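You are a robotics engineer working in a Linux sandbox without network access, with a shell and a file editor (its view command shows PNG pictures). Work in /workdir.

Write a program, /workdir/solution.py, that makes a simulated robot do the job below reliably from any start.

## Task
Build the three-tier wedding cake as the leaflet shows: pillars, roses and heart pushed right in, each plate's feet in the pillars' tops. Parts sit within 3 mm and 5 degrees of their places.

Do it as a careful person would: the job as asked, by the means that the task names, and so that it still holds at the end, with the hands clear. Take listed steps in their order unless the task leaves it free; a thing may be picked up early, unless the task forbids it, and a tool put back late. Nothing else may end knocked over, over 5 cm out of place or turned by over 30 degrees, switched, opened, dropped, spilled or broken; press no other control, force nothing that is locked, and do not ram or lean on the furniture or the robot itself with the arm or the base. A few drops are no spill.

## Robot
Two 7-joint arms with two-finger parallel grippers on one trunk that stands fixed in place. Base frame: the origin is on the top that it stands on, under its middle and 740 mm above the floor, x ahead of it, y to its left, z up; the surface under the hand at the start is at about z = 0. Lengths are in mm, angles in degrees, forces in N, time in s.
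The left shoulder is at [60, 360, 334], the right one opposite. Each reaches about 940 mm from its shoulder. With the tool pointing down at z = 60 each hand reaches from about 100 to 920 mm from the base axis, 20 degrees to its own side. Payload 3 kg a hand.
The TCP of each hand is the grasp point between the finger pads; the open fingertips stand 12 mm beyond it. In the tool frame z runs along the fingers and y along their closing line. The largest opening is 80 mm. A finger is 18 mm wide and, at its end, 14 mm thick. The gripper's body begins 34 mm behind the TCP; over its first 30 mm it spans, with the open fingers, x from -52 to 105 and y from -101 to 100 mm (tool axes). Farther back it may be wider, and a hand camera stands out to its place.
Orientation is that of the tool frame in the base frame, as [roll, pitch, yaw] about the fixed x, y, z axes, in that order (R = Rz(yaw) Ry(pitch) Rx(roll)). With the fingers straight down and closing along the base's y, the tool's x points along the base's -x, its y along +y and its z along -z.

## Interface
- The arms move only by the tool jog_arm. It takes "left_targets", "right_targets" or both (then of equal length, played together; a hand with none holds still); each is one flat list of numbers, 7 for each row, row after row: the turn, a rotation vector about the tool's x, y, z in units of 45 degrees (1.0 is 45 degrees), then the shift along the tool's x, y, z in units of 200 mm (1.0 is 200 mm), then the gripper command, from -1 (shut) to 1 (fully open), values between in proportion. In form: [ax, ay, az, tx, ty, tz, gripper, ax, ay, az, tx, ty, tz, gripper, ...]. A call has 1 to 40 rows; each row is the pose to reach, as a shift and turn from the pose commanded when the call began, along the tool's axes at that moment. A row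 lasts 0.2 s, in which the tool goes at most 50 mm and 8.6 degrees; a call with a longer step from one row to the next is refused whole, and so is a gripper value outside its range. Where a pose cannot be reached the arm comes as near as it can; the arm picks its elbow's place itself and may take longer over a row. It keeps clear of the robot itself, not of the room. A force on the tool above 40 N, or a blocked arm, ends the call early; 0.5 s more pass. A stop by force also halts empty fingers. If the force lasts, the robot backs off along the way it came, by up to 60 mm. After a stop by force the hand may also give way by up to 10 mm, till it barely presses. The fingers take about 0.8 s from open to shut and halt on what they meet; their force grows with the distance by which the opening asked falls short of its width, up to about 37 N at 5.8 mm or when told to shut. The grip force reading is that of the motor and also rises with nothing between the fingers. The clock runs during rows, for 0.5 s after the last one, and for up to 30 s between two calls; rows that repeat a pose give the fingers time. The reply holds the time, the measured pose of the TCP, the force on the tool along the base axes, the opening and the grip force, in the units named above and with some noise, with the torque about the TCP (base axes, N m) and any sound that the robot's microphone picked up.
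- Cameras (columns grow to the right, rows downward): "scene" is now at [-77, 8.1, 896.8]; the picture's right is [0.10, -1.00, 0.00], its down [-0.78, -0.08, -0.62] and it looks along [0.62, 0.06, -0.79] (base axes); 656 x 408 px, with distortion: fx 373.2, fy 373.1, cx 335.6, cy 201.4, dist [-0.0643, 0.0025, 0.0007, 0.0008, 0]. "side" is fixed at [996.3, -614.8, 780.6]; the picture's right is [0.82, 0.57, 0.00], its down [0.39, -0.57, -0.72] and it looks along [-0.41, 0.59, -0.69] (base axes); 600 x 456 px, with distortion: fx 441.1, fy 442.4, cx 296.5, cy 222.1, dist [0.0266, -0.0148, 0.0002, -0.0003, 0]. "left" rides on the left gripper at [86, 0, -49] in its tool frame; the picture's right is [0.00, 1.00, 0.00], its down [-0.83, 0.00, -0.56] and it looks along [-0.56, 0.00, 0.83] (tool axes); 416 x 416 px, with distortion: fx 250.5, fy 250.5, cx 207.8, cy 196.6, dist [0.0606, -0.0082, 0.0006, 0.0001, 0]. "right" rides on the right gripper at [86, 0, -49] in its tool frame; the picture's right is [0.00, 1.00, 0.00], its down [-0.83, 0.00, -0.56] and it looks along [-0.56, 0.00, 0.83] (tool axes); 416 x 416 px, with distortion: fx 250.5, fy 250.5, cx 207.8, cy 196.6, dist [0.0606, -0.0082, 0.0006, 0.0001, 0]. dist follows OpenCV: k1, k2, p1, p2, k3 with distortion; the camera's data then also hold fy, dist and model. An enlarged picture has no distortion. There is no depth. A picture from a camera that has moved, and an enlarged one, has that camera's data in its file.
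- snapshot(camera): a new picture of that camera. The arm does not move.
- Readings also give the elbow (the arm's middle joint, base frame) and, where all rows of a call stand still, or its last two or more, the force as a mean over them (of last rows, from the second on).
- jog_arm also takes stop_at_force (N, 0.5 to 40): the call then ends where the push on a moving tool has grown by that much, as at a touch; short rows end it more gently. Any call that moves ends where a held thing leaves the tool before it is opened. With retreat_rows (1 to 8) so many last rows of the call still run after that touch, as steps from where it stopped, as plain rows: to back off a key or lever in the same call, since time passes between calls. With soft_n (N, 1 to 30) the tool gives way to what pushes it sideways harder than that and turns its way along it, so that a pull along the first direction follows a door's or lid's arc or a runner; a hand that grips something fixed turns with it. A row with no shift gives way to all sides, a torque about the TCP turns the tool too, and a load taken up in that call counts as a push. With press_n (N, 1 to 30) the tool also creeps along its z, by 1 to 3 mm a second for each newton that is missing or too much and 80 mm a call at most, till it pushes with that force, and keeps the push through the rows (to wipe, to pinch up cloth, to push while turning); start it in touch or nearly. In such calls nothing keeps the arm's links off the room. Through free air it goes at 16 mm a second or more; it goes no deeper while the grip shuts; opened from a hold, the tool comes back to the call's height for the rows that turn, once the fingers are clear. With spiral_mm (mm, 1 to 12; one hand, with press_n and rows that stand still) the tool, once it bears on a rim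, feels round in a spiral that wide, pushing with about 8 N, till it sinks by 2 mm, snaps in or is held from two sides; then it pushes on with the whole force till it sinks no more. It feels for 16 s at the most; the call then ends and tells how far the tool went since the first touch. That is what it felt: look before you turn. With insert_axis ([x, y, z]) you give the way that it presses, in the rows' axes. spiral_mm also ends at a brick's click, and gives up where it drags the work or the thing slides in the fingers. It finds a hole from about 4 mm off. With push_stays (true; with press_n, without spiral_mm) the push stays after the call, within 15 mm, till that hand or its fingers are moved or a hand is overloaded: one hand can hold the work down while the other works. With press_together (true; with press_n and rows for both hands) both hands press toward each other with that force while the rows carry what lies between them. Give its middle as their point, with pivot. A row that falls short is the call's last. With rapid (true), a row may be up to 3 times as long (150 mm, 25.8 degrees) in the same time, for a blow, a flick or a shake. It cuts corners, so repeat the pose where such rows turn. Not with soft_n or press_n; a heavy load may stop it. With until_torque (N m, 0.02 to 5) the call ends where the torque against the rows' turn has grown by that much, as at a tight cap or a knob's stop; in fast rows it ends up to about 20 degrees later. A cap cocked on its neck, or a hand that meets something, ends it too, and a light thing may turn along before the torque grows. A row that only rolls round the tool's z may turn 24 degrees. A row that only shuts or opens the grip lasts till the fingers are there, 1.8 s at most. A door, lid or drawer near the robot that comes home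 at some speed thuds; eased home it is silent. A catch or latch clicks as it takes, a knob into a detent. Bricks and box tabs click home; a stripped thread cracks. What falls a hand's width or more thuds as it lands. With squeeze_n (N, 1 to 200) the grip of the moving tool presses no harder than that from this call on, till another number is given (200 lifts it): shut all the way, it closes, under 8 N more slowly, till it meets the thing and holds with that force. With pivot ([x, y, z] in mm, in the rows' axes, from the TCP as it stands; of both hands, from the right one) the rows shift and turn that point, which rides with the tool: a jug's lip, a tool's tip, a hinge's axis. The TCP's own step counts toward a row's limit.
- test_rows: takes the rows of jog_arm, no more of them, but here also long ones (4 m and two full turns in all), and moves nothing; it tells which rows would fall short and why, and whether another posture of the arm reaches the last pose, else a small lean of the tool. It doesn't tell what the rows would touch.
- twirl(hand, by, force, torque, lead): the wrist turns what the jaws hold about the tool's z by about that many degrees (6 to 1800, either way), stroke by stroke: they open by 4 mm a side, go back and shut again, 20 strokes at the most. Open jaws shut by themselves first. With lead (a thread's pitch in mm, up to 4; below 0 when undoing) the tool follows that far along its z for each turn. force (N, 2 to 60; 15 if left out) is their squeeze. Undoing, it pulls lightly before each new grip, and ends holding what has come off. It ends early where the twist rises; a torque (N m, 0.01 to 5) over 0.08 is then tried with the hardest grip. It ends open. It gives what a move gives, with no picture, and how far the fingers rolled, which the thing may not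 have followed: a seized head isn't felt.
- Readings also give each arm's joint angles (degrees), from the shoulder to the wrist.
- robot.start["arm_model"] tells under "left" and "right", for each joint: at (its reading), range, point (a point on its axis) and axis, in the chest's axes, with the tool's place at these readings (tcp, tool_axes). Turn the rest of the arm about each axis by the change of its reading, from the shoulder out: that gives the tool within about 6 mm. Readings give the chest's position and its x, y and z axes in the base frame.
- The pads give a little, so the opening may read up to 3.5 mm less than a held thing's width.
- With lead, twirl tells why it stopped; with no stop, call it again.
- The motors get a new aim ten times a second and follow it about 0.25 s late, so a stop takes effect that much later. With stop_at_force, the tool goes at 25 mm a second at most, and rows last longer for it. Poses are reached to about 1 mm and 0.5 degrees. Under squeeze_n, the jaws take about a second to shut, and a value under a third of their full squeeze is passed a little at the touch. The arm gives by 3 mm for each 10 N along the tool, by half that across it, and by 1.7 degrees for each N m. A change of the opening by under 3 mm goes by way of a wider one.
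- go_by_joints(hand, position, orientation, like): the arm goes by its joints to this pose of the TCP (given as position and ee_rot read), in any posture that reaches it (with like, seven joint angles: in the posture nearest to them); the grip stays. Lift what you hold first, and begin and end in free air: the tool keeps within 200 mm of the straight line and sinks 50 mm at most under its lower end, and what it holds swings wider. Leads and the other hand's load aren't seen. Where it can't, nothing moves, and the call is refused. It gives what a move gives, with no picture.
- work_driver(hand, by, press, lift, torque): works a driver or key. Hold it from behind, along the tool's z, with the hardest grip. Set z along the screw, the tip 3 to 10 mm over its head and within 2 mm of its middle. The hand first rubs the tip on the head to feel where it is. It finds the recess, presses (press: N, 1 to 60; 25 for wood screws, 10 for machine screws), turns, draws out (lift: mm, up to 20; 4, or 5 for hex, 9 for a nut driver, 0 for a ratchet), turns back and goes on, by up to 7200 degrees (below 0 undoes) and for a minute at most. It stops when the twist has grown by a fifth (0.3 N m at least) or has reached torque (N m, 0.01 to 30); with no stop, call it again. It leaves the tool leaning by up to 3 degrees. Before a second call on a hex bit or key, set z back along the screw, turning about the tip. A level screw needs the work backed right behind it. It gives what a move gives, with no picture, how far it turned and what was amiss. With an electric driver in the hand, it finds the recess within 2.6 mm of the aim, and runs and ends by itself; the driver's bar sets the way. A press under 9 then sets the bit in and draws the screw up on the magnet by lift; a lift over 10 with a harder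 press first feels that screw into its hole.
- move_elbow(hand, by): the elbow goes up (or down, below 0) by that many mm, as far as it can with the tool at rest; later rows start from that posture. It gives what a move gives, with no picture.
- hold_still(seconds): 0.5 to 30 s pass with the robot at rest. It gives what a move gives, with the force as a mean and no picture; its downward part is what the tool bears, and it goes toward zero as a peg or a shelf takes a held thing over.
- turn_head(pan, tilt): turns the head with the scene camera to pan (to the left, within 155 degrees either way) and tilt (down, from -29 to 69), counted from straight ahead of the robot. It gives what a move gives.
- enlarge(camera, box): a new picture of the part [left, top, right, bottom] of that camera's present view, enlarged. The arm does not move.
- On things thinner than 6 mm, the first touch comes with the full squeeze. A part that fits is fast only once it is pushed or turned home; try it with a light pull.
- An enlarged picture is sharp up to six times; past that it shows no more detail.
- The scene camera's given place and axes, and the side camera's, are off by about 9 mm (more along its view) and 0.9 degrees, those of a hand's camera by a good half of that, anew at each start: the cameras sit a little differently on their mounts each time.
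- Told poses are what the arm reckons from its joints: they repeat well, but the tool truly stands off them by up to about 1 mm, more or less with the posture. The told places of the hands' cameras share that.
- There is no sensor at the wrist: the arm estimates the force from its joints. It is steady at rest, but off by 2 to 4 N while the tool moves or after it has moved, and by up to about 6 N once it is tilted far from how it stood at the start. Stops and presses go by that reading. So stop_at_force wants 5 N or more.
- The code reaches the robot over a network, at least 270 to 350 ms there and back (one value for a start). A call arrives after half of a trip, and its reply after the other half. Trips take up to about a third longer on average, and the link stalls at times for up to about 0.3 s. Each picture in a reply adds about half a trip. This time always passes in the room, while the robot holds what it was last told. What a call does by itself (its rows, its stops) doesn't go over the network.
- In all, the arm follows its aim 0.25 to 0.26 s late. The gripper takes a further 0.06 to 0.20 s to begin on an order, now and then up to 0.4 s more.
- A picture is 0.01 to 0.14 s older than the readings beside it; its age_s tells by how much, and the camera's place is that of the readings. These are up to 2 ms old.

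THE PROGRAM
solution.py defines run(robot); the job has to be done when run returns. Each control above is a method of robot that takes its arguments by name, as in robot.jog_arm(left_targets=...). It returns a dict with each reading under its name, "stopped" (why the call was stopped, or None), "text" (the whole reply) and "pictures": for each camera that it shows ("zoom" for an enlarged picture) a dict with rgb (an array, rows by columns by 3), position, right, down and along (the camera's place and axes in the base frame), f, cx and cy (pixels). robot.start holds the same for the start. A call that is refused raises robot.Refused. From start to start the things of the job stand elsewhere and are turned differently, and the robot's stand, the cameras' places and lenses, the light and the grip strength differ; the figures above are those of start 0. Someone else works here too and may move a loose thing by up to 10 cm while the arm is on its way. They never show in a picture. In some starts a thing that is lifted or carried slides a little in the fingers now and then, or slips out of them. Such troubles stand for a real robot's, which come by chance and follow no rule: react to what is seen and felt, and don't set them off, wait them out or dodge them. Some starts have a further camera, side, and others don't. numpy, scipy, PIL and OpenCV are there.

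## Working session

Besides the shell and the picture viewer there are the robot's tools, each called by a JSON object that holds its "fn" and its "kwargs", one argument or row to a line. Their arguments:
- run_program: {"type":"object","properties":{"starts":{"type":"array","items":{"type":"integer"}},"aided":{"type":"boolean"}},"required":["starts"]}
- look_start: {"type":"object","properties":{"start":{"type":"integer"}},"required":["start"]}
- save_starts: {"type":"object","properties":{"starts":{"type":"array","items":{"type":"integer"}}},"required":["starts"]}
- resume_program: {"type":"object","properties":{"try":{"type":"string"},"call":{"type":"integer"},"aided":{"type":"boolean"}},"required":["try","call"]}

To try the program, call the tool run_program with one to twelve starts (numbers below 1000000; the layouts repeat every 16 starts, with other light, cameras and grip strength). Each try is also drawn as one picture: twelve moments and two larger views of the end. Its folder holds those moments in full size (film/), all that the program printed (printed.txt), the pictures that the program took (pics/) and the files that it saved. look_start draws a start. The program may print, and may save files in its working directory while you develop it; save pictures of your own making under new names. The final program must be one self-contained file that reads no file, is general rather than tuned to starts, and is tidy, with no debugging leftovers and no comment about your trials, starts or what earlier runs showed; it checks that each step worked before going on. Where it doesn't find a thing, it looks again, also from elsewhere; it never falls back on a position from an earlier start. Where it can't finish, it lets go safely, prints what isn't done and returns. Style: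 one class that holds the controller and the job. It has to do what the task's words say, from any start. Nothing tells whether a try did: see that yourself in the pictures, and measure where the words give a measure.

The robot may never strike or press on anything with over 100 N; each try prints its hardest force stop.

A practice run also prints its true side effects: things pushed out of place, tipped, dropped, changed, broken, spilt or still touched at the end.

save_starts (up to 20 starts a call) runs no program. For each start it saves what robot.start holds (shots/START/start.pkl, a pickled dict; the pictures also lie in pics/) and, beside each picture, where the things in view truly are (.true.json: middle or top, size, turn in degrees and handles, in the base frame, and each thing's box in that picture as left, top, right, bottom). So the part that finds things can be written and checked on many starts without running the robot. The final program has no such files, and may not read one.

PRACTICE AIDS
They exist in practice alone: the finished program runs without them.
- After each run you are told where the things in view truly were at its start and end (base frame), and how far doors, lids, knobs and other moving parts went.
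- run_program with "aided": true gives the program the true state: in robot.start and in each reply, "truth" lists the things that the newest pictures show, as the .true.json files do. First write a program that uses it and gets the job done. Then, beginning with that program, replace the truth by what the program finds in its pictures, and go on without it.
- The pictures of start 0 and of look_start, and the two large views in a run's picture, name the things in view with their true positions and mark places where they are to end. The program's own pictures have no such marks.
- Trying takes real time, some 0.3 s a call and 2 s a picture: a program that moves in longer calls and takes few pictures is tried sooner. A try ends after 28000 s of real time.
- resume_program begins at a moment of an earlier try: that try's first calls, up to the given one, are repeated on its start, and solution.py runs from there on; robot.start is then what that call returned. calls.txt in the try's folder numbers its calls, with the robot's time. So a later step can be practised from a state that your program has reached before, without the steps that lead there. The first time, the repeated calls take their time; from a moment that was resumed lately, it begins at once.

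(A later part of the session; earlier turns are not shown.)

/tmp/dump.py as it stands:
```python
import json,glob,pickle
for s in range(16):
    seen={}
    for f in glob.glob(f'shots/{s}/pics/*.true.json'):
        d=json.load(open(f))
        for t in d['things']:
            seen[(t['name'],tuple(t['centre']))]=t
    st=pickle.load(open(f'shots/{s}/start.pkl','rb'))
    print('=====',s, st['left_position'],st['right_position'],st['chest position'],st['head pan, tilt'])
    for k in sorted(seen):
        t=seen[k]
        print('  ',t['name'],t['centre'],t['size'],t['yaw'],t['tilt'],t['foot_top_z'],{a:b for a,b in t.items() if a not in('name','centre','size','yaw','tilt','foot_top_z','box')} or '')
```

```bash
cd /workdir; python3 /tmp/dump.py | sed -n '133,400p'
```

```text
   tall white pillar [715.0, -277.0, 56.0] [26.0, 26.0, 96.0] 104.0 0 [8.0, 104.0] 
   tall white pillar [730.0, -338.0, 56.0] [26.0, 26.0, 96.0] 104.0 0 [8.0, 104.0] 
   top cake tier [562.0, -177.0, 57.0] [106.0, 106.0, 56.0] 74.0 0 [29.0, 85.0] 
   wedding cake leaflet [319.0, -296.0, 133.0] [420.0, 193.0, 265.0] 90.0 0 [0.0, 265.0] 
===== 8 [461.0, 244.8, 355.8] [538.8, -230.3, 332.5] [-0.0, 0.1, 333.9] [16.8, 40.2]
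   bottom cake tier [615.0, 100.0, 44.0] [244.0, 244.0, 88.0] 90.0 0 [0.0, 88.0] 
   heart topper [731.0, 495.0, 60.0] [48.0, 16.0, 75.0] 87.0 0 [22.0, 97.0] 
   middle cake tier [496.0, 347.0, 62.0] [158.0, 158.0, 66.0] 116.0 0 [29.0, 95.0] 
   narrow wooden riser [513.0, -114.0, 18.0] [78.0, 78.0, 36.0] 81.0 0 [0.0, 36.0] 
   pillar block [715.0, -158.0, 22.0] [190.0, 110.0, 44.0] 76.0 0 [0.0, 44.0] 
   short gold pillar [734.0, 23.0, 13.0] [26.0, 26.0, 73.0] 161.0 91 [-4.0, 29.0] 
   short gold pillar [736.0, -294.0, 37.0] [26.0, 26.0, 73.0] 123.0 0 [0.0, 73.0] 
   short gold pillar [744.0, -166.0, 53.0] [26.0, 26.0, 73.0] 76.0 0 [16.0, 89.0] 
   sugar rose [722.0, 303.0, 47.0] [32.0, 32.0, 49.0] 87.0 0 [22.0, 71.0] 
   sugar rose [725.0, 367.0, 47.0] [32.0, 32.0, 49.0] 87.0 0 [22.0, 71.0] 
   sugar rose [728.0, 431.0, 47.0] [32.0, 32.0, 49.0] 87.0 0 [22.0, 71.0] 
   tall white pillar [671.0, -212.0, 56.0] [26.0, 26.0, 96.0] 76.0 0 [8.0, 104.0] 
   tall white pillar [686.0, -151.0, 56.0] [26.0, 26.0, 96.0] 76.0 0 [8.0, 104.0] 
   tall white pillar [702.0, -90.0, 56.0] [26.0, 26.0, 96.0] 76.0 0 [8.0, 104.0] 
   top cake tier [513.0, -114.0, 57.0] [106.0, 106.0, 56.0] 81.0 0 [29.0, 85.0] 
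   wedding cake leaflet [288.0, -122.0, 133.0] [420.0, 193.0, 265.0] 89.0 0 [0.0, 265.0] 
===== 9 [505.2, 268.0, 298.8] [532.7, -254.0, 275.2] [-0.2, -0.1, 334.0] [16.2, 44.3]
   bottom cake tier [615.0, 150.0, 44.0] [244.0, 244.0, 88.0] 90.0 0 [0.0, 88.0] 
   heart topper [772.0, 517.0, 60.0] [48.0, 16.0, 75.0] 73.0 0 [22.0, 97.0] 
   middle cake tier [456.0, 402.0, 62.0] [158.0, 158.0, 66.0] 83.0 0 [29.0, 95.0] 
   narrow wooden riser [542.0, -102.0, 18.0] [78.0, 78.0, 36.0] 93.0 0 [0.0, 36.0] 
   pillar block [694.0, -185.0, 22.0] [190.0, 110.0, 44.0] 93.0 0 [0.0, 44.0] 
   short gold pillar [721.0, -121.0, 53.0] [26.0, 26.0, 73.0] 93.0 0 [16.0, 89.0] 
   short gold pillar [724.0, -184.0, 53.0] [26.0, 26.0, 73.0] 93.0 0 [16.0, 89.0] 
   short gold pillar [728.0, -247.0, 53.0] [26.0, 26.0, 73.0] 93.0 0 [16.0, 89.0] 
   sugar rose [716.0, 334.0, 47.0] [32.0, 32.0, 49.0] 73.0 0 [22.0, 71.0] 
   sugar rose [735.0, 395.0, 47.0] [32.0, 32.0, 49.0] 73.0 0 [22.0, 71.0] 
   sugar rose [754.0, 456.0, 47.0] [32.0, 32.0, 49.0] 73.0 0 [22.0, 71.0] 
   tall white pillar [661.0, -124.0, 56.0] [26.0, 26.0, 96.0] 93.0 0 [8.0, 104.0] 
   tall white pillar [664.0, -187.0, 56.0] [26.0, 26.0, 96.0] 93.0 0 [8.0, 104.0] 
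   tall white pillar [668.0, -250.0, 56.0] [26.0, 26.0, 96.0] 93.0 0 [8.0, 104.0] 
   top cake tier [542.0, -102.0, 57.0] [106.0, 106.0, 56.0] 93.0 0 [29.0, 85.0] 
   wedding cake leaflet [353.0, -82.0, 133.0] [420.0, 193.0, 265.0] 96.0 0 [0.0, 265.0] 
===== 10 [395.2, 612.8, 416.0] [523.5, -335.1, 372.3] [-0.0, -0.1, 333.9] [-1.2, 51.6]
   heart topper [753.0, 420.0, 60.0] [48.0, 16.0, 75.0] 81.0 0 [22.0, 97.0] 
   middle cake tier [537.0, 271.0, 62.0] [158.0, 158.0, 66.0] 93.0 0 [29.0, 95.0] 
   narrow wooden riser [581.0, -233.0, 18.0] [78.0, 78.0, 36.0] 95.0 0 [0.0, 36.0] 
   pillar block [754.0, -230.0, 22.0] [190.0, 110.0, 44.0] 95.0 0 [0.0, 44.0] 
   short gold pillar [731.0, -117.0, 37.0] [26.0, 26.0, 73.0] 156.0 0 [0.0, 73.0] 
   short gold pillar [784.0, -227.0, 53.0] [26.0, 26.0, 73.0] 95.0 0 [16.0, 89.0] 
   short gold pillar [790.0, -290.0, 53.0] [26.0, 26.0, 73.0] 95.0 0 [16.0, 89.0] 
   sugar rose [724.0, 230.0, 47.0] [32.0, 32.0, 49.0] 81.0 0 [22.0, 71.0] 
   sugar rose [734.0, 293.0, 47.0] [32.0, 32.0, 49.0] 81.0 0 [22.0, 71.0] 
   sugar rose [743.0, 356.0, 47.0] [32.0, 32.0, 49.0] 81.0 0 [22.0, 71.0] 
   tall white pillar [667.0, -140.0, 13.0] [26.0, 26.0, 96.0] -73.0 91 [-1.0, 27.0] 
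   tall white pillar [724.0, -232.0, 56.0] [26.0, 26.0, 96.0] 95.0 0 [8.0, 104.0] 
   tall white pillar [730.0, -295.0, 56.0] [26.0, 26.0, 96.0] 95.0 0 [8.0, 104.0] 
   top cake tier [581.0, -233.0, 57.0] [106.0, 106.0, 56.0] 95.0 0 [29.0, 85.0] 
   wedding cake leaflet [354.0, -341.0, 133.0] [420.0, 193.0, 265.0] 100.0 0 [0.0, 265.0] 
===== 11 [541.9, 139.1, 299.9] [579.2, -281.3, 366.0] [0.1, -0.1, 334.1] [4.2, 52.1]
   bottom cake tier [615.0, 50.0, 44.0] [244.0, 244.0, 88.0] 90.0 0 [0.0, 88.0] 
   heart topper [755.0, 444.0, 60.0] [48.0, 16.0, 75.0] 83.0 0 [22.0, 97.0] 
   middle cake tier [516.0, 309.0, 62.0] [158.0, 158.0, 66.0] 68.0 0 [29.0, 95.0] 
   narrow wooden riser [560.0, -247.0, 18.0] [78.0, 78.0, 36.0] 82.0 0 [0.0, 36.0] 
   pillar block [692.0, -261.0, 22.0] [190.0, 110.0, 44.0] 90.0 0 [0.0, 44.0] 
   short gold pillar [722.0, -324.0, 53.0] [26.0, 26.0, 73.0] 90.0 0 [16.0, 89.0] 
   short gold pillar [722.0, -261.0, 53.0] [26.0, 26.0, 73.0] 90.0 0 [16.0, 89.0] 
   short gold pillar [722.0, -198.0, 53.0] [26.0, 26.0, 73.0] 90.0 0 [16.0, 89.0] 
   sugar rose [733.0, 253.0, 47.0] [32.0, 32.0, 49.0] 83.0 0 [22.0, 71.0] 
   sugar rose [740.0, 317.0, 47.0] [32.0, 32.0, 49.0] 83.0 0 [22.0, 71.0] 
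   sugar rose [747.0, 380.0, 47.0] [32.0, 32.0, 49.0] 83.0 0 [22.0, 71.0] 
   tall white pillar [662.0, -324.0, 56.0] [26.0, 26.0, 96.0] 90.0 0 [8.0, 104.0] 
   tall white pillar [662.0, -261.0, 56.0] [26.0, 26.0, 96.0] 90.0 0 [8.0, 104.0] 
   tall white pillar [662.0, -198.0, 56.0] [26.0, 26.0, 96.0] 90.0 0 [8.0, 104.0] 
   top cake tier [560.0, -247.0, 57.0] [106.0, 106.0, 56.0] 82.0 0 [29.0, 85.0] 
   wide wooden riser [516.0, 309.0, 18.0] [104.0, 104.0, 36.0] 68.0 0 [0.0, 36.0] 
===== 12 [669.8, 170.6, 319.9] [437.3, -321.4, 345.5] [0.1, 0.0, 334.0] [8.1, 53.3]
   bottom cake tier [615.0, 0.0, 44.0] [244.0, 244.0, 88.0] 90.0 0 [0.0, 88.0] 
   flower block [757.0, 287.0, 22.0] [250.0, 60.0, 44.0] 103.0 0 [0.0, 44.0] 
   heart topper [736.0, 381.0, 60.0] [48.0, 16.0, 75.0] 103.0 0 [22.0, 97.0] 
   middle cake tier [521.0, 244.0, 62.0] [158.0, 158.0, 66.0] 89.0 0 [29.0, 95.0] 
   short gold pillar [720.0, -384.0, 37.0] [26.0, 26.0, 73.0] -70.0 0 [0.0, 73.0] 
   short gold pillar [753.0, -275.0, 53.0] [26.0, 26.0, 73.0] 87.0 0 [16.0, 89.0] 
   short gold pillar [757.0, -212.0, 53.0] [26.0, 26.0, 73.0] 87.0 0 [16.0, 89.0] 
   sugar rose [750.0, 318.0, 47.0] [32.0, 32.0, 49.0] 103.0 0 [22.0, 71.0] 
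   sugar rose [765.0, 256.0, 47.0] [32.0, 32.0, 49.0] 103.0 0 [22.0, 71.0] 
   sugar rose [779.0, 194.0, 47.0] [32.0, 32.0, 49.0] 103.0 0 [22.0, 71.0] 
   tall white pillar [689.0, -335.0, 56.0] [26.0, 26.0, 96.0] 87.0 0 [8.0, 104.0] 
   tall white pillar [693.0, -272.0, 56.0] [26.0, 26.0, 96.0] 87.0 0 [8.0, 104.0] 
   tall white pillar [697.0, -209.0, 56.0] [26.0, 26.0, 96.0] 87.0 0 [8.0, 104.0] 
   top cake tier [577.0, -229.0, 57.0] [106.0, 106.0, 56.0] 105.0 0 [29.0, 85.0] 
   wedding cake leaflet [345.0, -254.0, 133.0] [420.0, 193.0, 265.0] 96.0 0 [0.0, 265.0] 
   wide wooden riser [521.0, 244.0, 18.0] [104.0, 104.0, 36.0] 89.0 0 [0.0, 36.0] 
===== 13 [653.4, 180.9, 298.6] [514.1, -255.5, 374.1] [-0.1, -0.2, 334.1] [-1.5, 53.4]
   bottom cake tier [615.0, 0.0, 44.0] [244.0, 244.0, 88.0] 90.0 0 [0.0, 88.0] 
   flower block [732.0, 305.0, 22.0] [250.0, 60.0, 44.0] 90.0 0 [0.0, 44.0] 
   heart topper [732.0, 401.0, 60.0] [48.0, 16.0, 75.0] 90.0 0 [22.0, 97.0] 
   middle cake tier [458.0, 263.0, 62.0] [158.0, 158.0, 66.0] 60.0 0 [29.0, 95.0] 
   short gold pillar [757.0, -330.0, 53.0] [26.0, 26.0, 73.0] 73.0 0 [16.0, 89.0] 
   short gold pillar [775.0, -270.0, 53.0] [26.0, 26.0, 73.0] 73.0 0 [16.0, 89.0] 
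   short gold pillar [793.0, -210.0, 53.0] [26.0, 26.0, 73.0] 73.0 0 [16.0, 89.0] 
   sugar rose [732.0, 209.0, 47.0] [32.0, 32.0, 49.0] 90.0 0 [22.0, 71.0] 
   sugar rose [732.0, 273.0, 47.0] [32.0, 32.0, 49.0] 90.0 0 [22.0, 71.0] 
   sugar rose [732.0, 337.0, 47.0] [32.0, 32.0, 49.0] 90.0 0 [22.0, 71.0] 
   tall white pillar [699.0, -313.0, 56.0] [26.0, 26.0, 96.0] 73.0 0 [8.0, 104.0] 
   tall white pillar [718.0, -252.0, 56.0] [26.0, 26.0, 96.0] 73.0 0 [8.0, 104.0] 
   tall white pillar [736.0, -192.0, 56.0] [26.0, 26.0, 96.0] 73.0 0 [8.0, 104.0] 
   top cake tier [575.0, -278.0, 57.0] [106.0, 106.0, 56.0] 100.0 0 [29.0, 85.0] 
   wedding cake leaflet [335.0, -253.0, 133.0] [420.0, 193.0, 265.0] 100.0 0 [0.0, 265.0] 
   wide wooden riser [458.0, 263.0, 18.0] [104.0, 104.0, 36.0] 60.0 0 [0.0, 36.0] 
===== 14 [394.0, 614.3, 376.2] [439.6, -270.6, 355.7] [-0.1, -0.1, 334.0] [4.3, 50.7]
   heart topper [709.0, 430.0, 60.0] [48.0, 16.0, 75.0] 99.0 0 [22.0, 97.0] 
   middle cake tier [551.0, 288.0, 62.0] [158.0, 158.0, 66.0] 108.0 0 [29.0, 95.0] 
   narrow wooden riser [559.0, -233.0, 18.0] [78.0, 78.0, 36.0] 93.0 0 [0.0, 36.0] 
   pillar block [733.0, -209.0, 22.0] [190.0, 110.0, 44.0] 110.0 0 [0.0, 44.0] 
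   short gold pillar [677.0, -78.0, 18.0] [26.0, 26.0, 73.0] -164.0 67 [-11.0, 46.0] 
   short gold pillar [747.0, -372.0, 13.0] [26.0, 26.0, 73.0] -25.0 93 [-6.0, 32.0] 
   short gold pillar [761.0, -199.0, 53.0] [26.0, 26.0, 73.0] 110.0 0 [16.0, 89.0] 
   sugar rose [719.0, 367.0, 47.0] [32.0, 32.0, 49.0] 99.0 0 [22.0, 71.0] 
   sugar rose [729.0, 304.0, 47.0] [32.0, 32.0, 49.0] 99.0 0 [22.0, 71.0] 
   sugar rose [739.0, 240.0, 47.0] [32.0, 32.0, 49.0] 99.0 0 [22.0, 71.0] 
   tall white pillar [580.0, -130.0, 13.0] [26.0, 26.0, 96.0] -138.0 92 [-6.0, 31.0] 
   tall white pillar [705.0, -220.0, 56.0] [26.0, 26.0, 96.0] 110.0 0 [8.0, 104.0] 
   tall white pillar [741.0, -316.0, 56.0] [26.0, 26.0, 96.0] 123.0 3 [7.0, 104.0] 
   top cake tier [559.0, -233.0, 57.0] [106.0, 106.0, 56.0] 93.0 0 [29.0, 85.0] 
   wedding cake leaflet [331.0, -134.0, 133.0] [420.0, 193.0, 265.0] 104.0 0 [0.0, 265.0] 
===== 15 [661.3, 225.3, 299.5] [501.4, -290.3, 341.6] [-0.0, 0.0, 334.0] [5.9, 50.6]
   bottom cake tier [615.0, 50.0, 44.0] [244.0, 244.0, 88.0] 90.0 0 [0.0, 88.0] 
   flower block [798.0, 313.0, 22.0] [250.0, 60.0, 44.0] 93.0 0 [0.0, 44.0] 
   heart topper [794.0, 409.0, 60.0] [48.0, 16.0, 75.0] 93.0 0 [22.0, 97.0] 
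   middle cake tier [591.0, 292.0, 62.0] [158.0, 158.0, 66.0] 93.0 0 [29.0, 95.0] 
   short gold pillar [729.0, -168.0, 53.0] [26.0, 26.0, 73.0] 106.0 0 [16.0, 89.0] 
   short gold pillar [747.0, -228.0, 53.0] [26.0, 26.0, 73.0] 106.0 0 [16.0, 89.0] 
   short gold pillar [750.0, -407.0, 13.0] [26.0, 26.0, 73.0] -6.0 91 [-4.0, 29.0] 
   sugar rose [797.0, 345.0, 47.0] [32.0, 32.0, 49.0] 93.0 0 [22.0, 71.0] 
   sugar rose [800.0, 281.0, 47.0] [32.0, 32.0, 49.0] 93.0 0 [22.0, 71.0] 
   sugar rose [802.0, 217.0, 47.0] [32.0, 32.0, 49.0] 93.0 0 [22.0, 71.0] 
   tall white pillar [672.0, -184.0, 56.0] [26.0, 26.0, 96.0] 106.0 0 [8.0, 104.0] 
   tall white pillar [689.0, -245.0, 56.0] [26.0, 26.0, 96.0] 106.0 0 [8.0, 104.0] 
   tall white pillar [706.0, -305.0, 56.0] [26.0, 26.0, 96.0] 106.0 0 [8.0, 104.0] 
   top cake tier [545.0, -184.0, 57.0] [106.0, 106.0, 56.0] 76.0 0 [29.0, 85.0] 
   wedding cake leaflet [312.0, -283.0, 133.0] [420.0, 193.0, 265.0] 78.0 0 [0.0, 265.0] 
   wide wooden riser [591.0, 292.0, 18.0] [104.0, 104.0, 36.0] 93.0 0 [0.0, 36.0] 
```

```bash
cd /workdir; cat > solution.py <<'E'
import numpy as np
def run(robot):
    robot.enlarge(camera="side", box=[20,120,260,310])
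    robot.enlarge(camera="side", box=[30,150,140,250])
    robot.enlarge(camera="side", box=[110,130,220,230])
    robot.enlarge(camera="side", box=[160,130,260,240])
    robot.enlarge(camera="side", box=[60,210,170,310])
    robot.enlarge(camera="side", box=[130,190,240,290])
    robot.enlarge(camera="side", box=[230,270,370,410])
    robot.enlarge(camera="side", box=[360,120,450,210])
    robot.enlarge(camera="side", box=[270,160,390,270])
    robot.enlarge(camera="side", box=[200,220,275,290])
    robot.enlarge(camera="side", box=[305,105,385,175])
    r=robot.enlarge(camera="left", box=[110,70,280,240])
    print(r['text'])
    print({k:{a:(b if a!='rgb' else b.shape) for a,b in v.items()} for k,v in r['pictures'].items()})
    print(robot.start.get('truth'))
    print(dir(robot))
E
```

```text
(no output)
```

{"fn": "run_program", "kwargs": {
  "starts": [0],
  "aided": true
}}

```text
start 0: the program ran to its end; ended at 5 s after 12 calls; force stops 0; side effects: none; picture: runs/002_start0/film.png
truly, at the start (base frame, mm): middle cake tier middle [502.0, 390.0, 62.0], turned 110.0 degrees; top cake tier middle [517.0, -131.0, 57.0], turned 102.0 degrees; heart topper middle [696.0, 487.0, 60.0], turned 92.0 degrees; tall white pillar middle [733.0, -332.0, 13.0], turned -105.0 degrees; short gold pillar middle [807.0, -311.0, 37.0], turned -36.0 degrees; sugar rose middle [701.0, 295.0, 47.0], turned 92.0 degrees; tall white pillar middle [722.0, -202.0, 56.0], turned 82.0 degrees; short gold pillar middle [782.0, -211.0, 53.0], turned 82.0 degrees; sugar rose middle [699.0, 359.0, 47.0], turned 92.0 degrees; tall white pillar middle [731.0, -140.0, 56.0], turned 82.0 degrees; short gold pillar middle [790.0, -148.0, 53.0], turned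 82.0 degrees; sugar rose middle [697.0, 423.0, 47.0], turned 92.0 degrees; narrow wooden riser middle [517.0, -131.0, 18.0], turned 102.0 degrees; wedding cake leaflet middle [293.0, -147.0, 133.0], turned 86.0 degrees; bottom cake tier middle [615.0, 100.0, 44.0], turned 90.0 degrees; pillar block middle [752.0, -207.0, 22.0], turned 82.0 degrees
truly, at the end (base frame, mm): middle cake tier middle [502.0, 390.0, 62.0], turned 110.0 degrees; top cake tier middle [517.0, -131.0, 57.0], turned 102.0 degrees; heart topper middle [696.0, 487.0, 60.0], turned 92.0 degrees; tall white pillar middle [733.0, -332.0, 13.0], turned -105.0 degrees; short gold pillar middle [807.0, -311.0, 37.0], turned -36.0 degrees; sugar rose middle [701.0, 295.0, 47.0], turned 92.0 degrees; tall white pillar middle [722.0, -202.0, 56.0], turned 82.0 degrees; short gold pillar middle [782.0, -211.0, 53.0], turned 82.0 degrees; sugar rose middle [699.0, 359.0, 47.0], turned 92.0 degrees; tall white pillar middle [731.0, -140.0, 56.0], turned 82.0 degrees; short gold pillar middle [790.0, -148.0, 53.0], turned 82.0 degrees; sugar rose middle [697.0, 423.0, 47.0], turned 92.0 degrees; narrow wooden riser middle [517.0, -131.0, 18.0], turned 102.0 degrees; wedding cake leaflet middle [293.0, -147.0, 133.0], turned 86.0 degrees; bottom cake tier middle [615.0, 100.0, 44.0], turned 90.0 degrees; pillar block middle [752.0, -207.0, 22.0], turned 82.0 degrees
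': 102.0, 'tilt': 0, 'foot_top_z': [29.0, 85.0]}, {'name': 'heart topper', 'centre': [696.0, 487.0, 60.0], 'size': [48.0, 16.0, 75.0], 'yaw': 92.0, 'tilt': 0, 'foot_top_z': [22.0, 97.0]}, {'name': 'tall white pillar', 'centre': [733.0, -332.0, 13.0], 'size': [26.0, 26.0, 96.0], 'yaw': -105.0, 'tilt': 91, 'foot_top_z': [-6.0, 31.0]}, {'name': 'short gold pillar', 'centre': [807.0, -311.0, 37.0], 'size': [26.0, 26.0, 73.0], 'yaw': -36.0, 'tilt': 0, 'foot_top_z': [0.0, 73.0]}, {'name': 'sugar rose', 'centre': [701.0, 295.0, 47.0], 'size': [32.0, 32.0, 49.0], 'yaw': 92.0, 'tilt': 0, 'foot_top_z': [22.0, 71.0]}, {'name': 'tall white pillar', 'centre': [722.0, -202.0, 56.0], 'size': [26.0, 26.0, 96.0], 'yaw': 82.0, 'tilt': 0, 'foot_top_z': [8.0, 104.0]}, {'name': 'short gold pillar', 'centre': [782.0, -211.0, 53.0], 'size': [26.0, 26.0, 73.0], 'yaw': 82.0, 'tilt': 0, 'foot_top_z': [16.0, 89.0]}, {'name': 'sugar rose', 'centre': [699.0, 359.0, 47.0], 'size': [32.0, 32.0, 49.0], 'yaw': 92.0, 'tilt': 0, 'foot_top_z': [22.0, 71.0]}, {'name': 'tall white pillar', 'centre': [731.0, -140.0, 56.0], 'size': [26.0, 26.0, 96.0], 'yaw': 82.0, 'tilt': 0, 'foot_top_z': [8.0, 104.0]}, {'name': 'short gold pillar', 'centre': [790.0, -148.0, 53.0], 'size': [26.0, 26.0, 73.0], 'yaw': 82.0, 'tilt': 0, 'foot_top_z': [16.0, 89.0]}, {'name': 'sugar rose', 'centre': [697.0, 423.0, 47.0], 'size': [32.0, 32.0, 49.0], 'yaw': 92.0, 'tilt': 0, 'foot_top_z': [22.0, 71.0]}, {'name': 'narrow wooden riser', 'centre': [517.0, -131.0, 18.0], 'size': [78.0, 78.0, 36.0], 'yaw': 102.0, 'tilt': 0, 'foot_top_z': [0.0, 36.0]}, {'name': 'wedding cake leaflet', 'centre': [293.0, -147.0, 133.0], 'size': [420.0, 193.0, 265.0], 'yaw': 86.0, 'tilt': 0, 'foot_top_z': [0.0, 265.0]}, {'name': 'bottom cake tier', 'centre': [615.0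, 100.0, 44.0], 'size': [244.0, 244.0, 88.0], 'yaw': 90.0, 'tilt': 0, 'foot_top_z': [0.0, 88.0]}, {'name': 'pillar block', 'centre': [752.0, -207.0, 22.0], 'size': [190.0, 110.0, 44.0], 'yaw': 82.0, 'tilt': 0, 'foot_top_z': [0.0, 44.0]}]
['Refused', '__class__', '__delattr__', '__dict__', '__dir__', '__doc__', '__eq__', '__firstlineno__', '__format__', '__ge__', '__getattr__', '__getattribute__', '__getstate__', '__gt__', '__hash__', '__init__', '__init_subclass__', '__le__', '__lt__', '__module__', '__ne__', '__new__', '__reduce__', '__reduce_ex__', '__repr__', '__setattr__', '__sizeof__', '__static_attributes__', '__str__', '__subclasshook__', '__weakref__', '_answer', '_n', 'start']
```

```bash
cd /workdir; ls -R runs | head -70; cat runs/002_start0/calls.txt; head -c 2500 runs/002_start0/printed.txt
```

```text
runs:
002_start0

runs/002_start0:
calls.txt
film
film.png
pics
printed.txt
solution.py

runs/002_start0/film:
00_0s.png
01_0s.png
02_0s.png
03_5s.png
04_5s.png
05_5s.png
06_5s.png
07_5s.png
08_5s.png
09_5s.png
10_5s.png
11_5s.png

runs/002_start0/pics:
000_left.json
000_left.png
000_right.json
000_right.png
000_scene.json
000_scene.png
000_side.json
000_side.png
001_zoom.json
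001_zoom.png
002_zoom.json
002_zoom.png
003_zoom.json
003_zoom.png
004_zoom.json
004_zoom.png
005_zoom.json
005_zoom.png
006_zoom.json
006_zoom.png
007_zoom.json
007_zoom.png
008_zoom.json
008_zoom.png
009_zoom.json
009_zoom.png
010_zoom.json
010_zoom.png
011_zoom.json
011_zoom.png
012_zoom.json
012_zoom.png
1 0.2 s enlarge
2 0.7 s enlarge
3 1.1 s enlarge
4 1.6 s enlarge
5 2.0 s enlarge
6 2.4 s enlarge
7 2.9 s enlarge
8 3.3 s enlarge
9 3.8 s enlarge
10 4.2 s enlarge
11 4.7 s enlarge
12 5.1 s enlarge
2.47 times; it has an f, cx and cy of its own
{'zoom': {'position': array([424. , 132.2, 425.9]), 'right': array([0.0012, 1.    , 0.    ]), 'down': array([ 0.8269, -0.0009,  0.5623]), 'along': array([ 5.623e-01, -7.000e-04, -8.269e-01]), 'f': 618.1, 'cx': 238.9, 'cy': 308.5, 'age_s': 0.11, 'rgb': (416, 416, 3)}}
[{'name': 'middle cake tier', 'centre': [502.0, 390.0, 62.0], 'size': [158.0, 158.0, 66.0], 'yaw': 110.0, 'tilt': 0, 'foot_top_z': [29.0, 95.0]}, {'name': 'top cake tier', 'centre': [517.0, -131.0, 57.0], 'size': [106.0, 106.0, 56.0], 'yaw': 102.0, 'tilt': 0, 'foot_top_z': [29.0, 85.0]}, {'name': 'heart topper', 'centre': [696.0, 487.0, 60.0], 'size': [48.0, 16.0, 75.0], 'yaw': 92.0, 'tilt': 0, 'foot_top_z': [22.0, 97.0]}, {'name': 'tall white pillar', 'centre': [733.0, -332.0, 13.0], 'size': [26.0, 26.0, 96.0], 'yaw': -105.0, 'tilt': 91, 'foot_top_z': [-6.0, 31.0]}, {'name': 'short gold pillar', 'centre': [807.0, -311.0, 37.0], 'size': [26.0, 26.0, 73.0], 'yaw': -36.0, 'tilt': 0, 'foot_top_z': [0.0, 73.0]}, {'name': 'sugar rose', 'centre': [701.0, 295.0, 47.0], 'size': [32.0, 32.0, 49.0], 'yaw': 92.0, 'tilt': 0, 'foot_top_z': [22.0, 71.0]}, {'name': 'tall white pillar', 'centre': [722.0, -202.0, 56.0], 'size': [26.0, 26.0, 96.0], 'yaw': 82.0, 'tilt': 0, 'foot_top_z':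 [8.0, 104.0]}, {'name': 'short gold pillar', 'centre': [782.0, -211.0, 53.0], 'size': [26.0, 26.0, 73.0], 'yaw': 82.0, 'tilt': 0, 'foot_top_z': [16.0, 89.0]}, {'name': 'sugar rose', 'centre': [699.0, 359.0, 47.0], 'size': [32.0, 32.0, 49.0], 'yaw': 92.0, 'tilt': 0, 'foot_top_z': [22.0, 71.0]}, {'name': 'tall white pillar', 'centre': [731.0, -140.0, 56.0], 'size': [26.0, 26.0, 96.0], 'yaw': 82.0, 'tilt': 0, 'foot_top_z': [8.0, 104.0]}, {'name': 'short gold pillar', 'centre': [790.0, -148.0, 53.0], 'size': [26.0, 26.0, 73.0], 'yaw': 82.0, 'tilt': 0, 'foot_top_z': [16.0, 89.0]}, {'name': 'sugar rose', 'centre': [697.0, 423.0, 47.0], 'size': [32.0, 32.0, 49.0], 'yaw': 92.0, 'tilt': 0, 'foot_top_z': [22.0, 71.0]}, {'name': 'narrow wooden riser', 'centre': [517.0, -131.0, 18.0], 'size': [78.0, 78.0, 36.0], 'yaw': 102.0, 'tilt': 0, 'foot_top_z': [0.0, 36.0]}, {'name': 'wedding cake leaflet', 'centre': [293.0, -147.0, 133.0], 'size': [420.0, 193.0, 265.0], 'yaw': 86.0, 'tilt': 0, 'foot_top_z': [0.0, 265.0]}, {'name': 'bottom cake tier', 'centre': [615.0, 100.0, 44.0], 'size': [244.0, 244.0, 88.0], 'yaw': 90.0, 'tilt': 0, 'foot_top_z': [0.0, 88.0]}, {'name': 'pillar block', 'centre': [752.0, -
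```

View /workdir/runs/002_start0/pics/001_zoom.png

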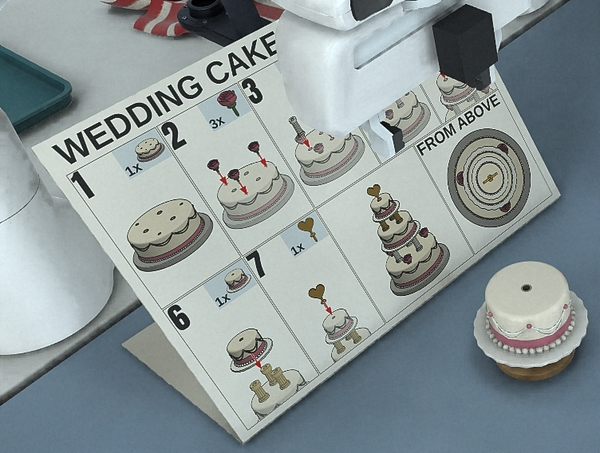

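View /workdir/runs/002_start0/pics/007_zoom.png

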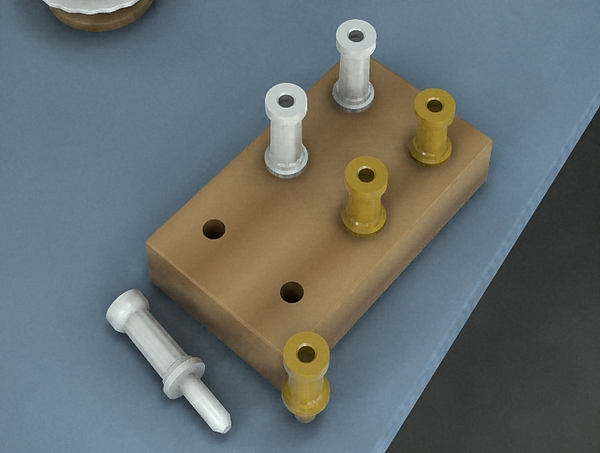

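View /workdir/runs/002_start0/film.png

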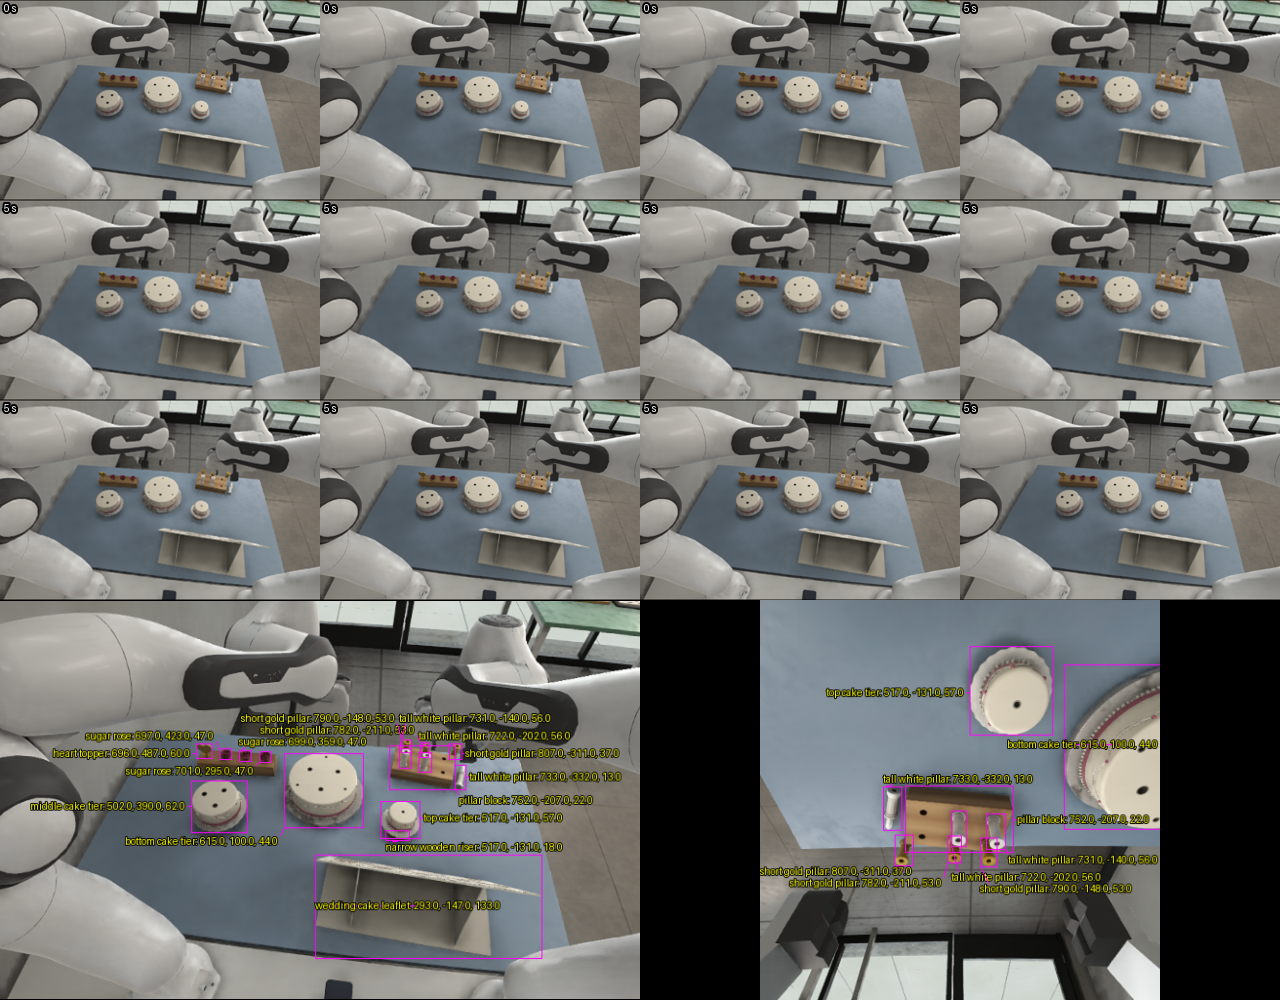

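```bash
cd /workdir; mkdir -p tools; cat > tools/mont.py <<'E'
import sys,cv2,numpy as np
def mont(files,out,cols=3,w=None,label=True):
    ims=[cv2.imread(f) if isinstance(f,str) else f for f in files]
    if w: ims=[cv2.resize(i,(w,int(i.shape[0]*w/i.shape[1])),interpolation=cv2.INTER_AREA if i.shape[1]>w else cv2.INTER_CUBIC) for i in ims]
    H=max(i.shape[0] for i in ims);W=max(i.shape[1] for i in ims)
    rows=(len(ims)+cols-1)//cols
    o=np.zeros((rows*H,cols*W,3),np.uint8)
    for k,i in enumerate(ims):
        r,c=divmod(k,cols);o[r*H:r*H+i.shape[0],c*W:c*W+i.shape[1]]=i
        if label and isinstance(files[k],str): cv2.putText(o,'/'.join(files[k].split('/')[-3:]).replace('pics/','').replace('.png',''),(c*W+3,r*H+12),0,0.4,(0,255,255),1)
    cv2.imwrite(out,o)
if __name__=='__main__':
    mont(sys.argv[4:],sys.argv[1],int(sys.argv[2]),int(sys.argv[3]) or None)
E
python3 tools/mont.py /tmp/m.png 3 0 runs/002_start0/pics/00[2-6]_zoom.png runs/002_start0/pics/008_zoom.png; python3 tools/mont.py /tmp/m2.png 2 0 runs/002_start0/pics/009_zoom.png runs/002_start0/pics/01[0-2]_zoom.png
```

```text
(no output)
```

View /tmp/m.png

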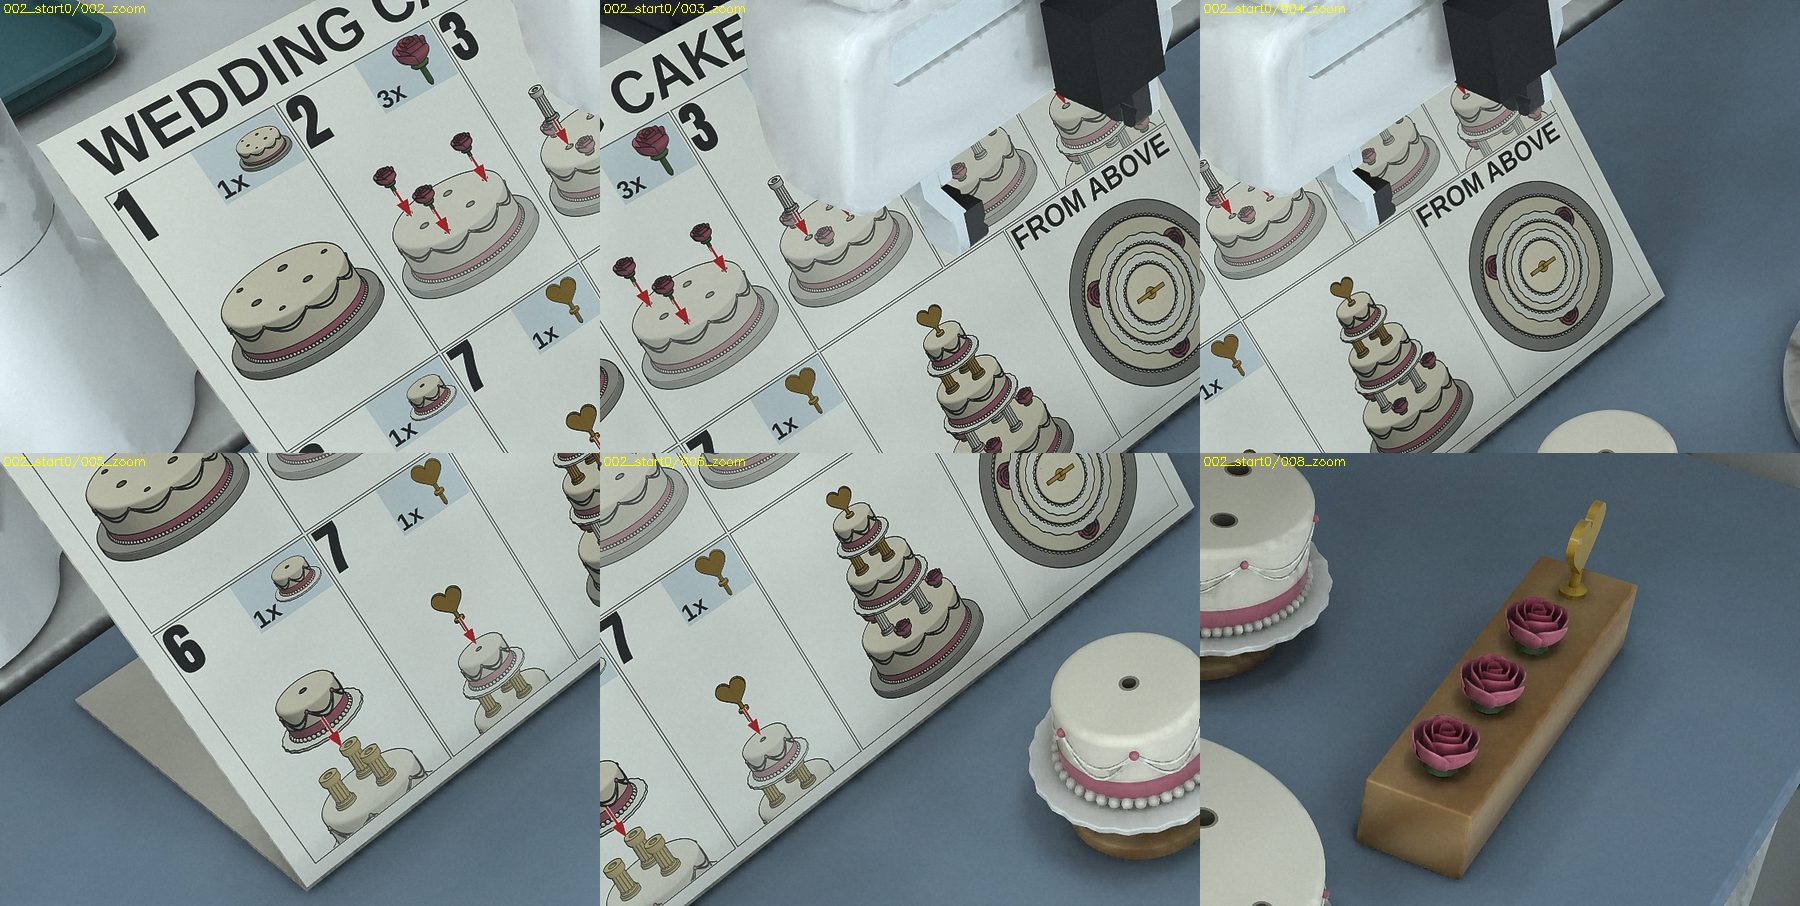

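View /tmp/m2.png

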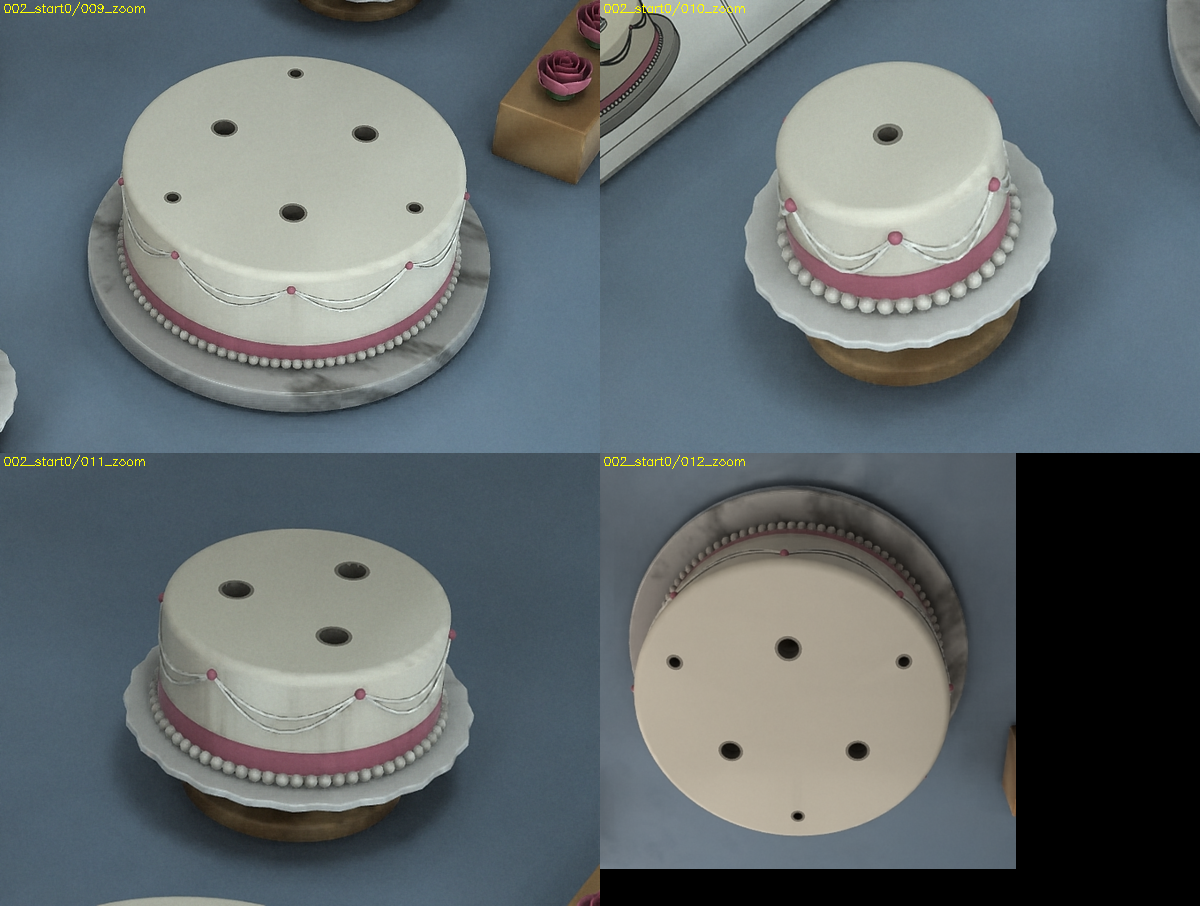

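```bash
cd /workdir; python3 tools/mont.py /tmp/m.png 4 500 $(for i in $(seq 0 15); do echo shots/$i/pics/000_side.png; done); python3 tools/mont.py /tmp/m2.png 4 500 $(for i in $(seq 0 15); do echo shots/$i/pics/000_scene.png; done)
```

```text
(no output)
```

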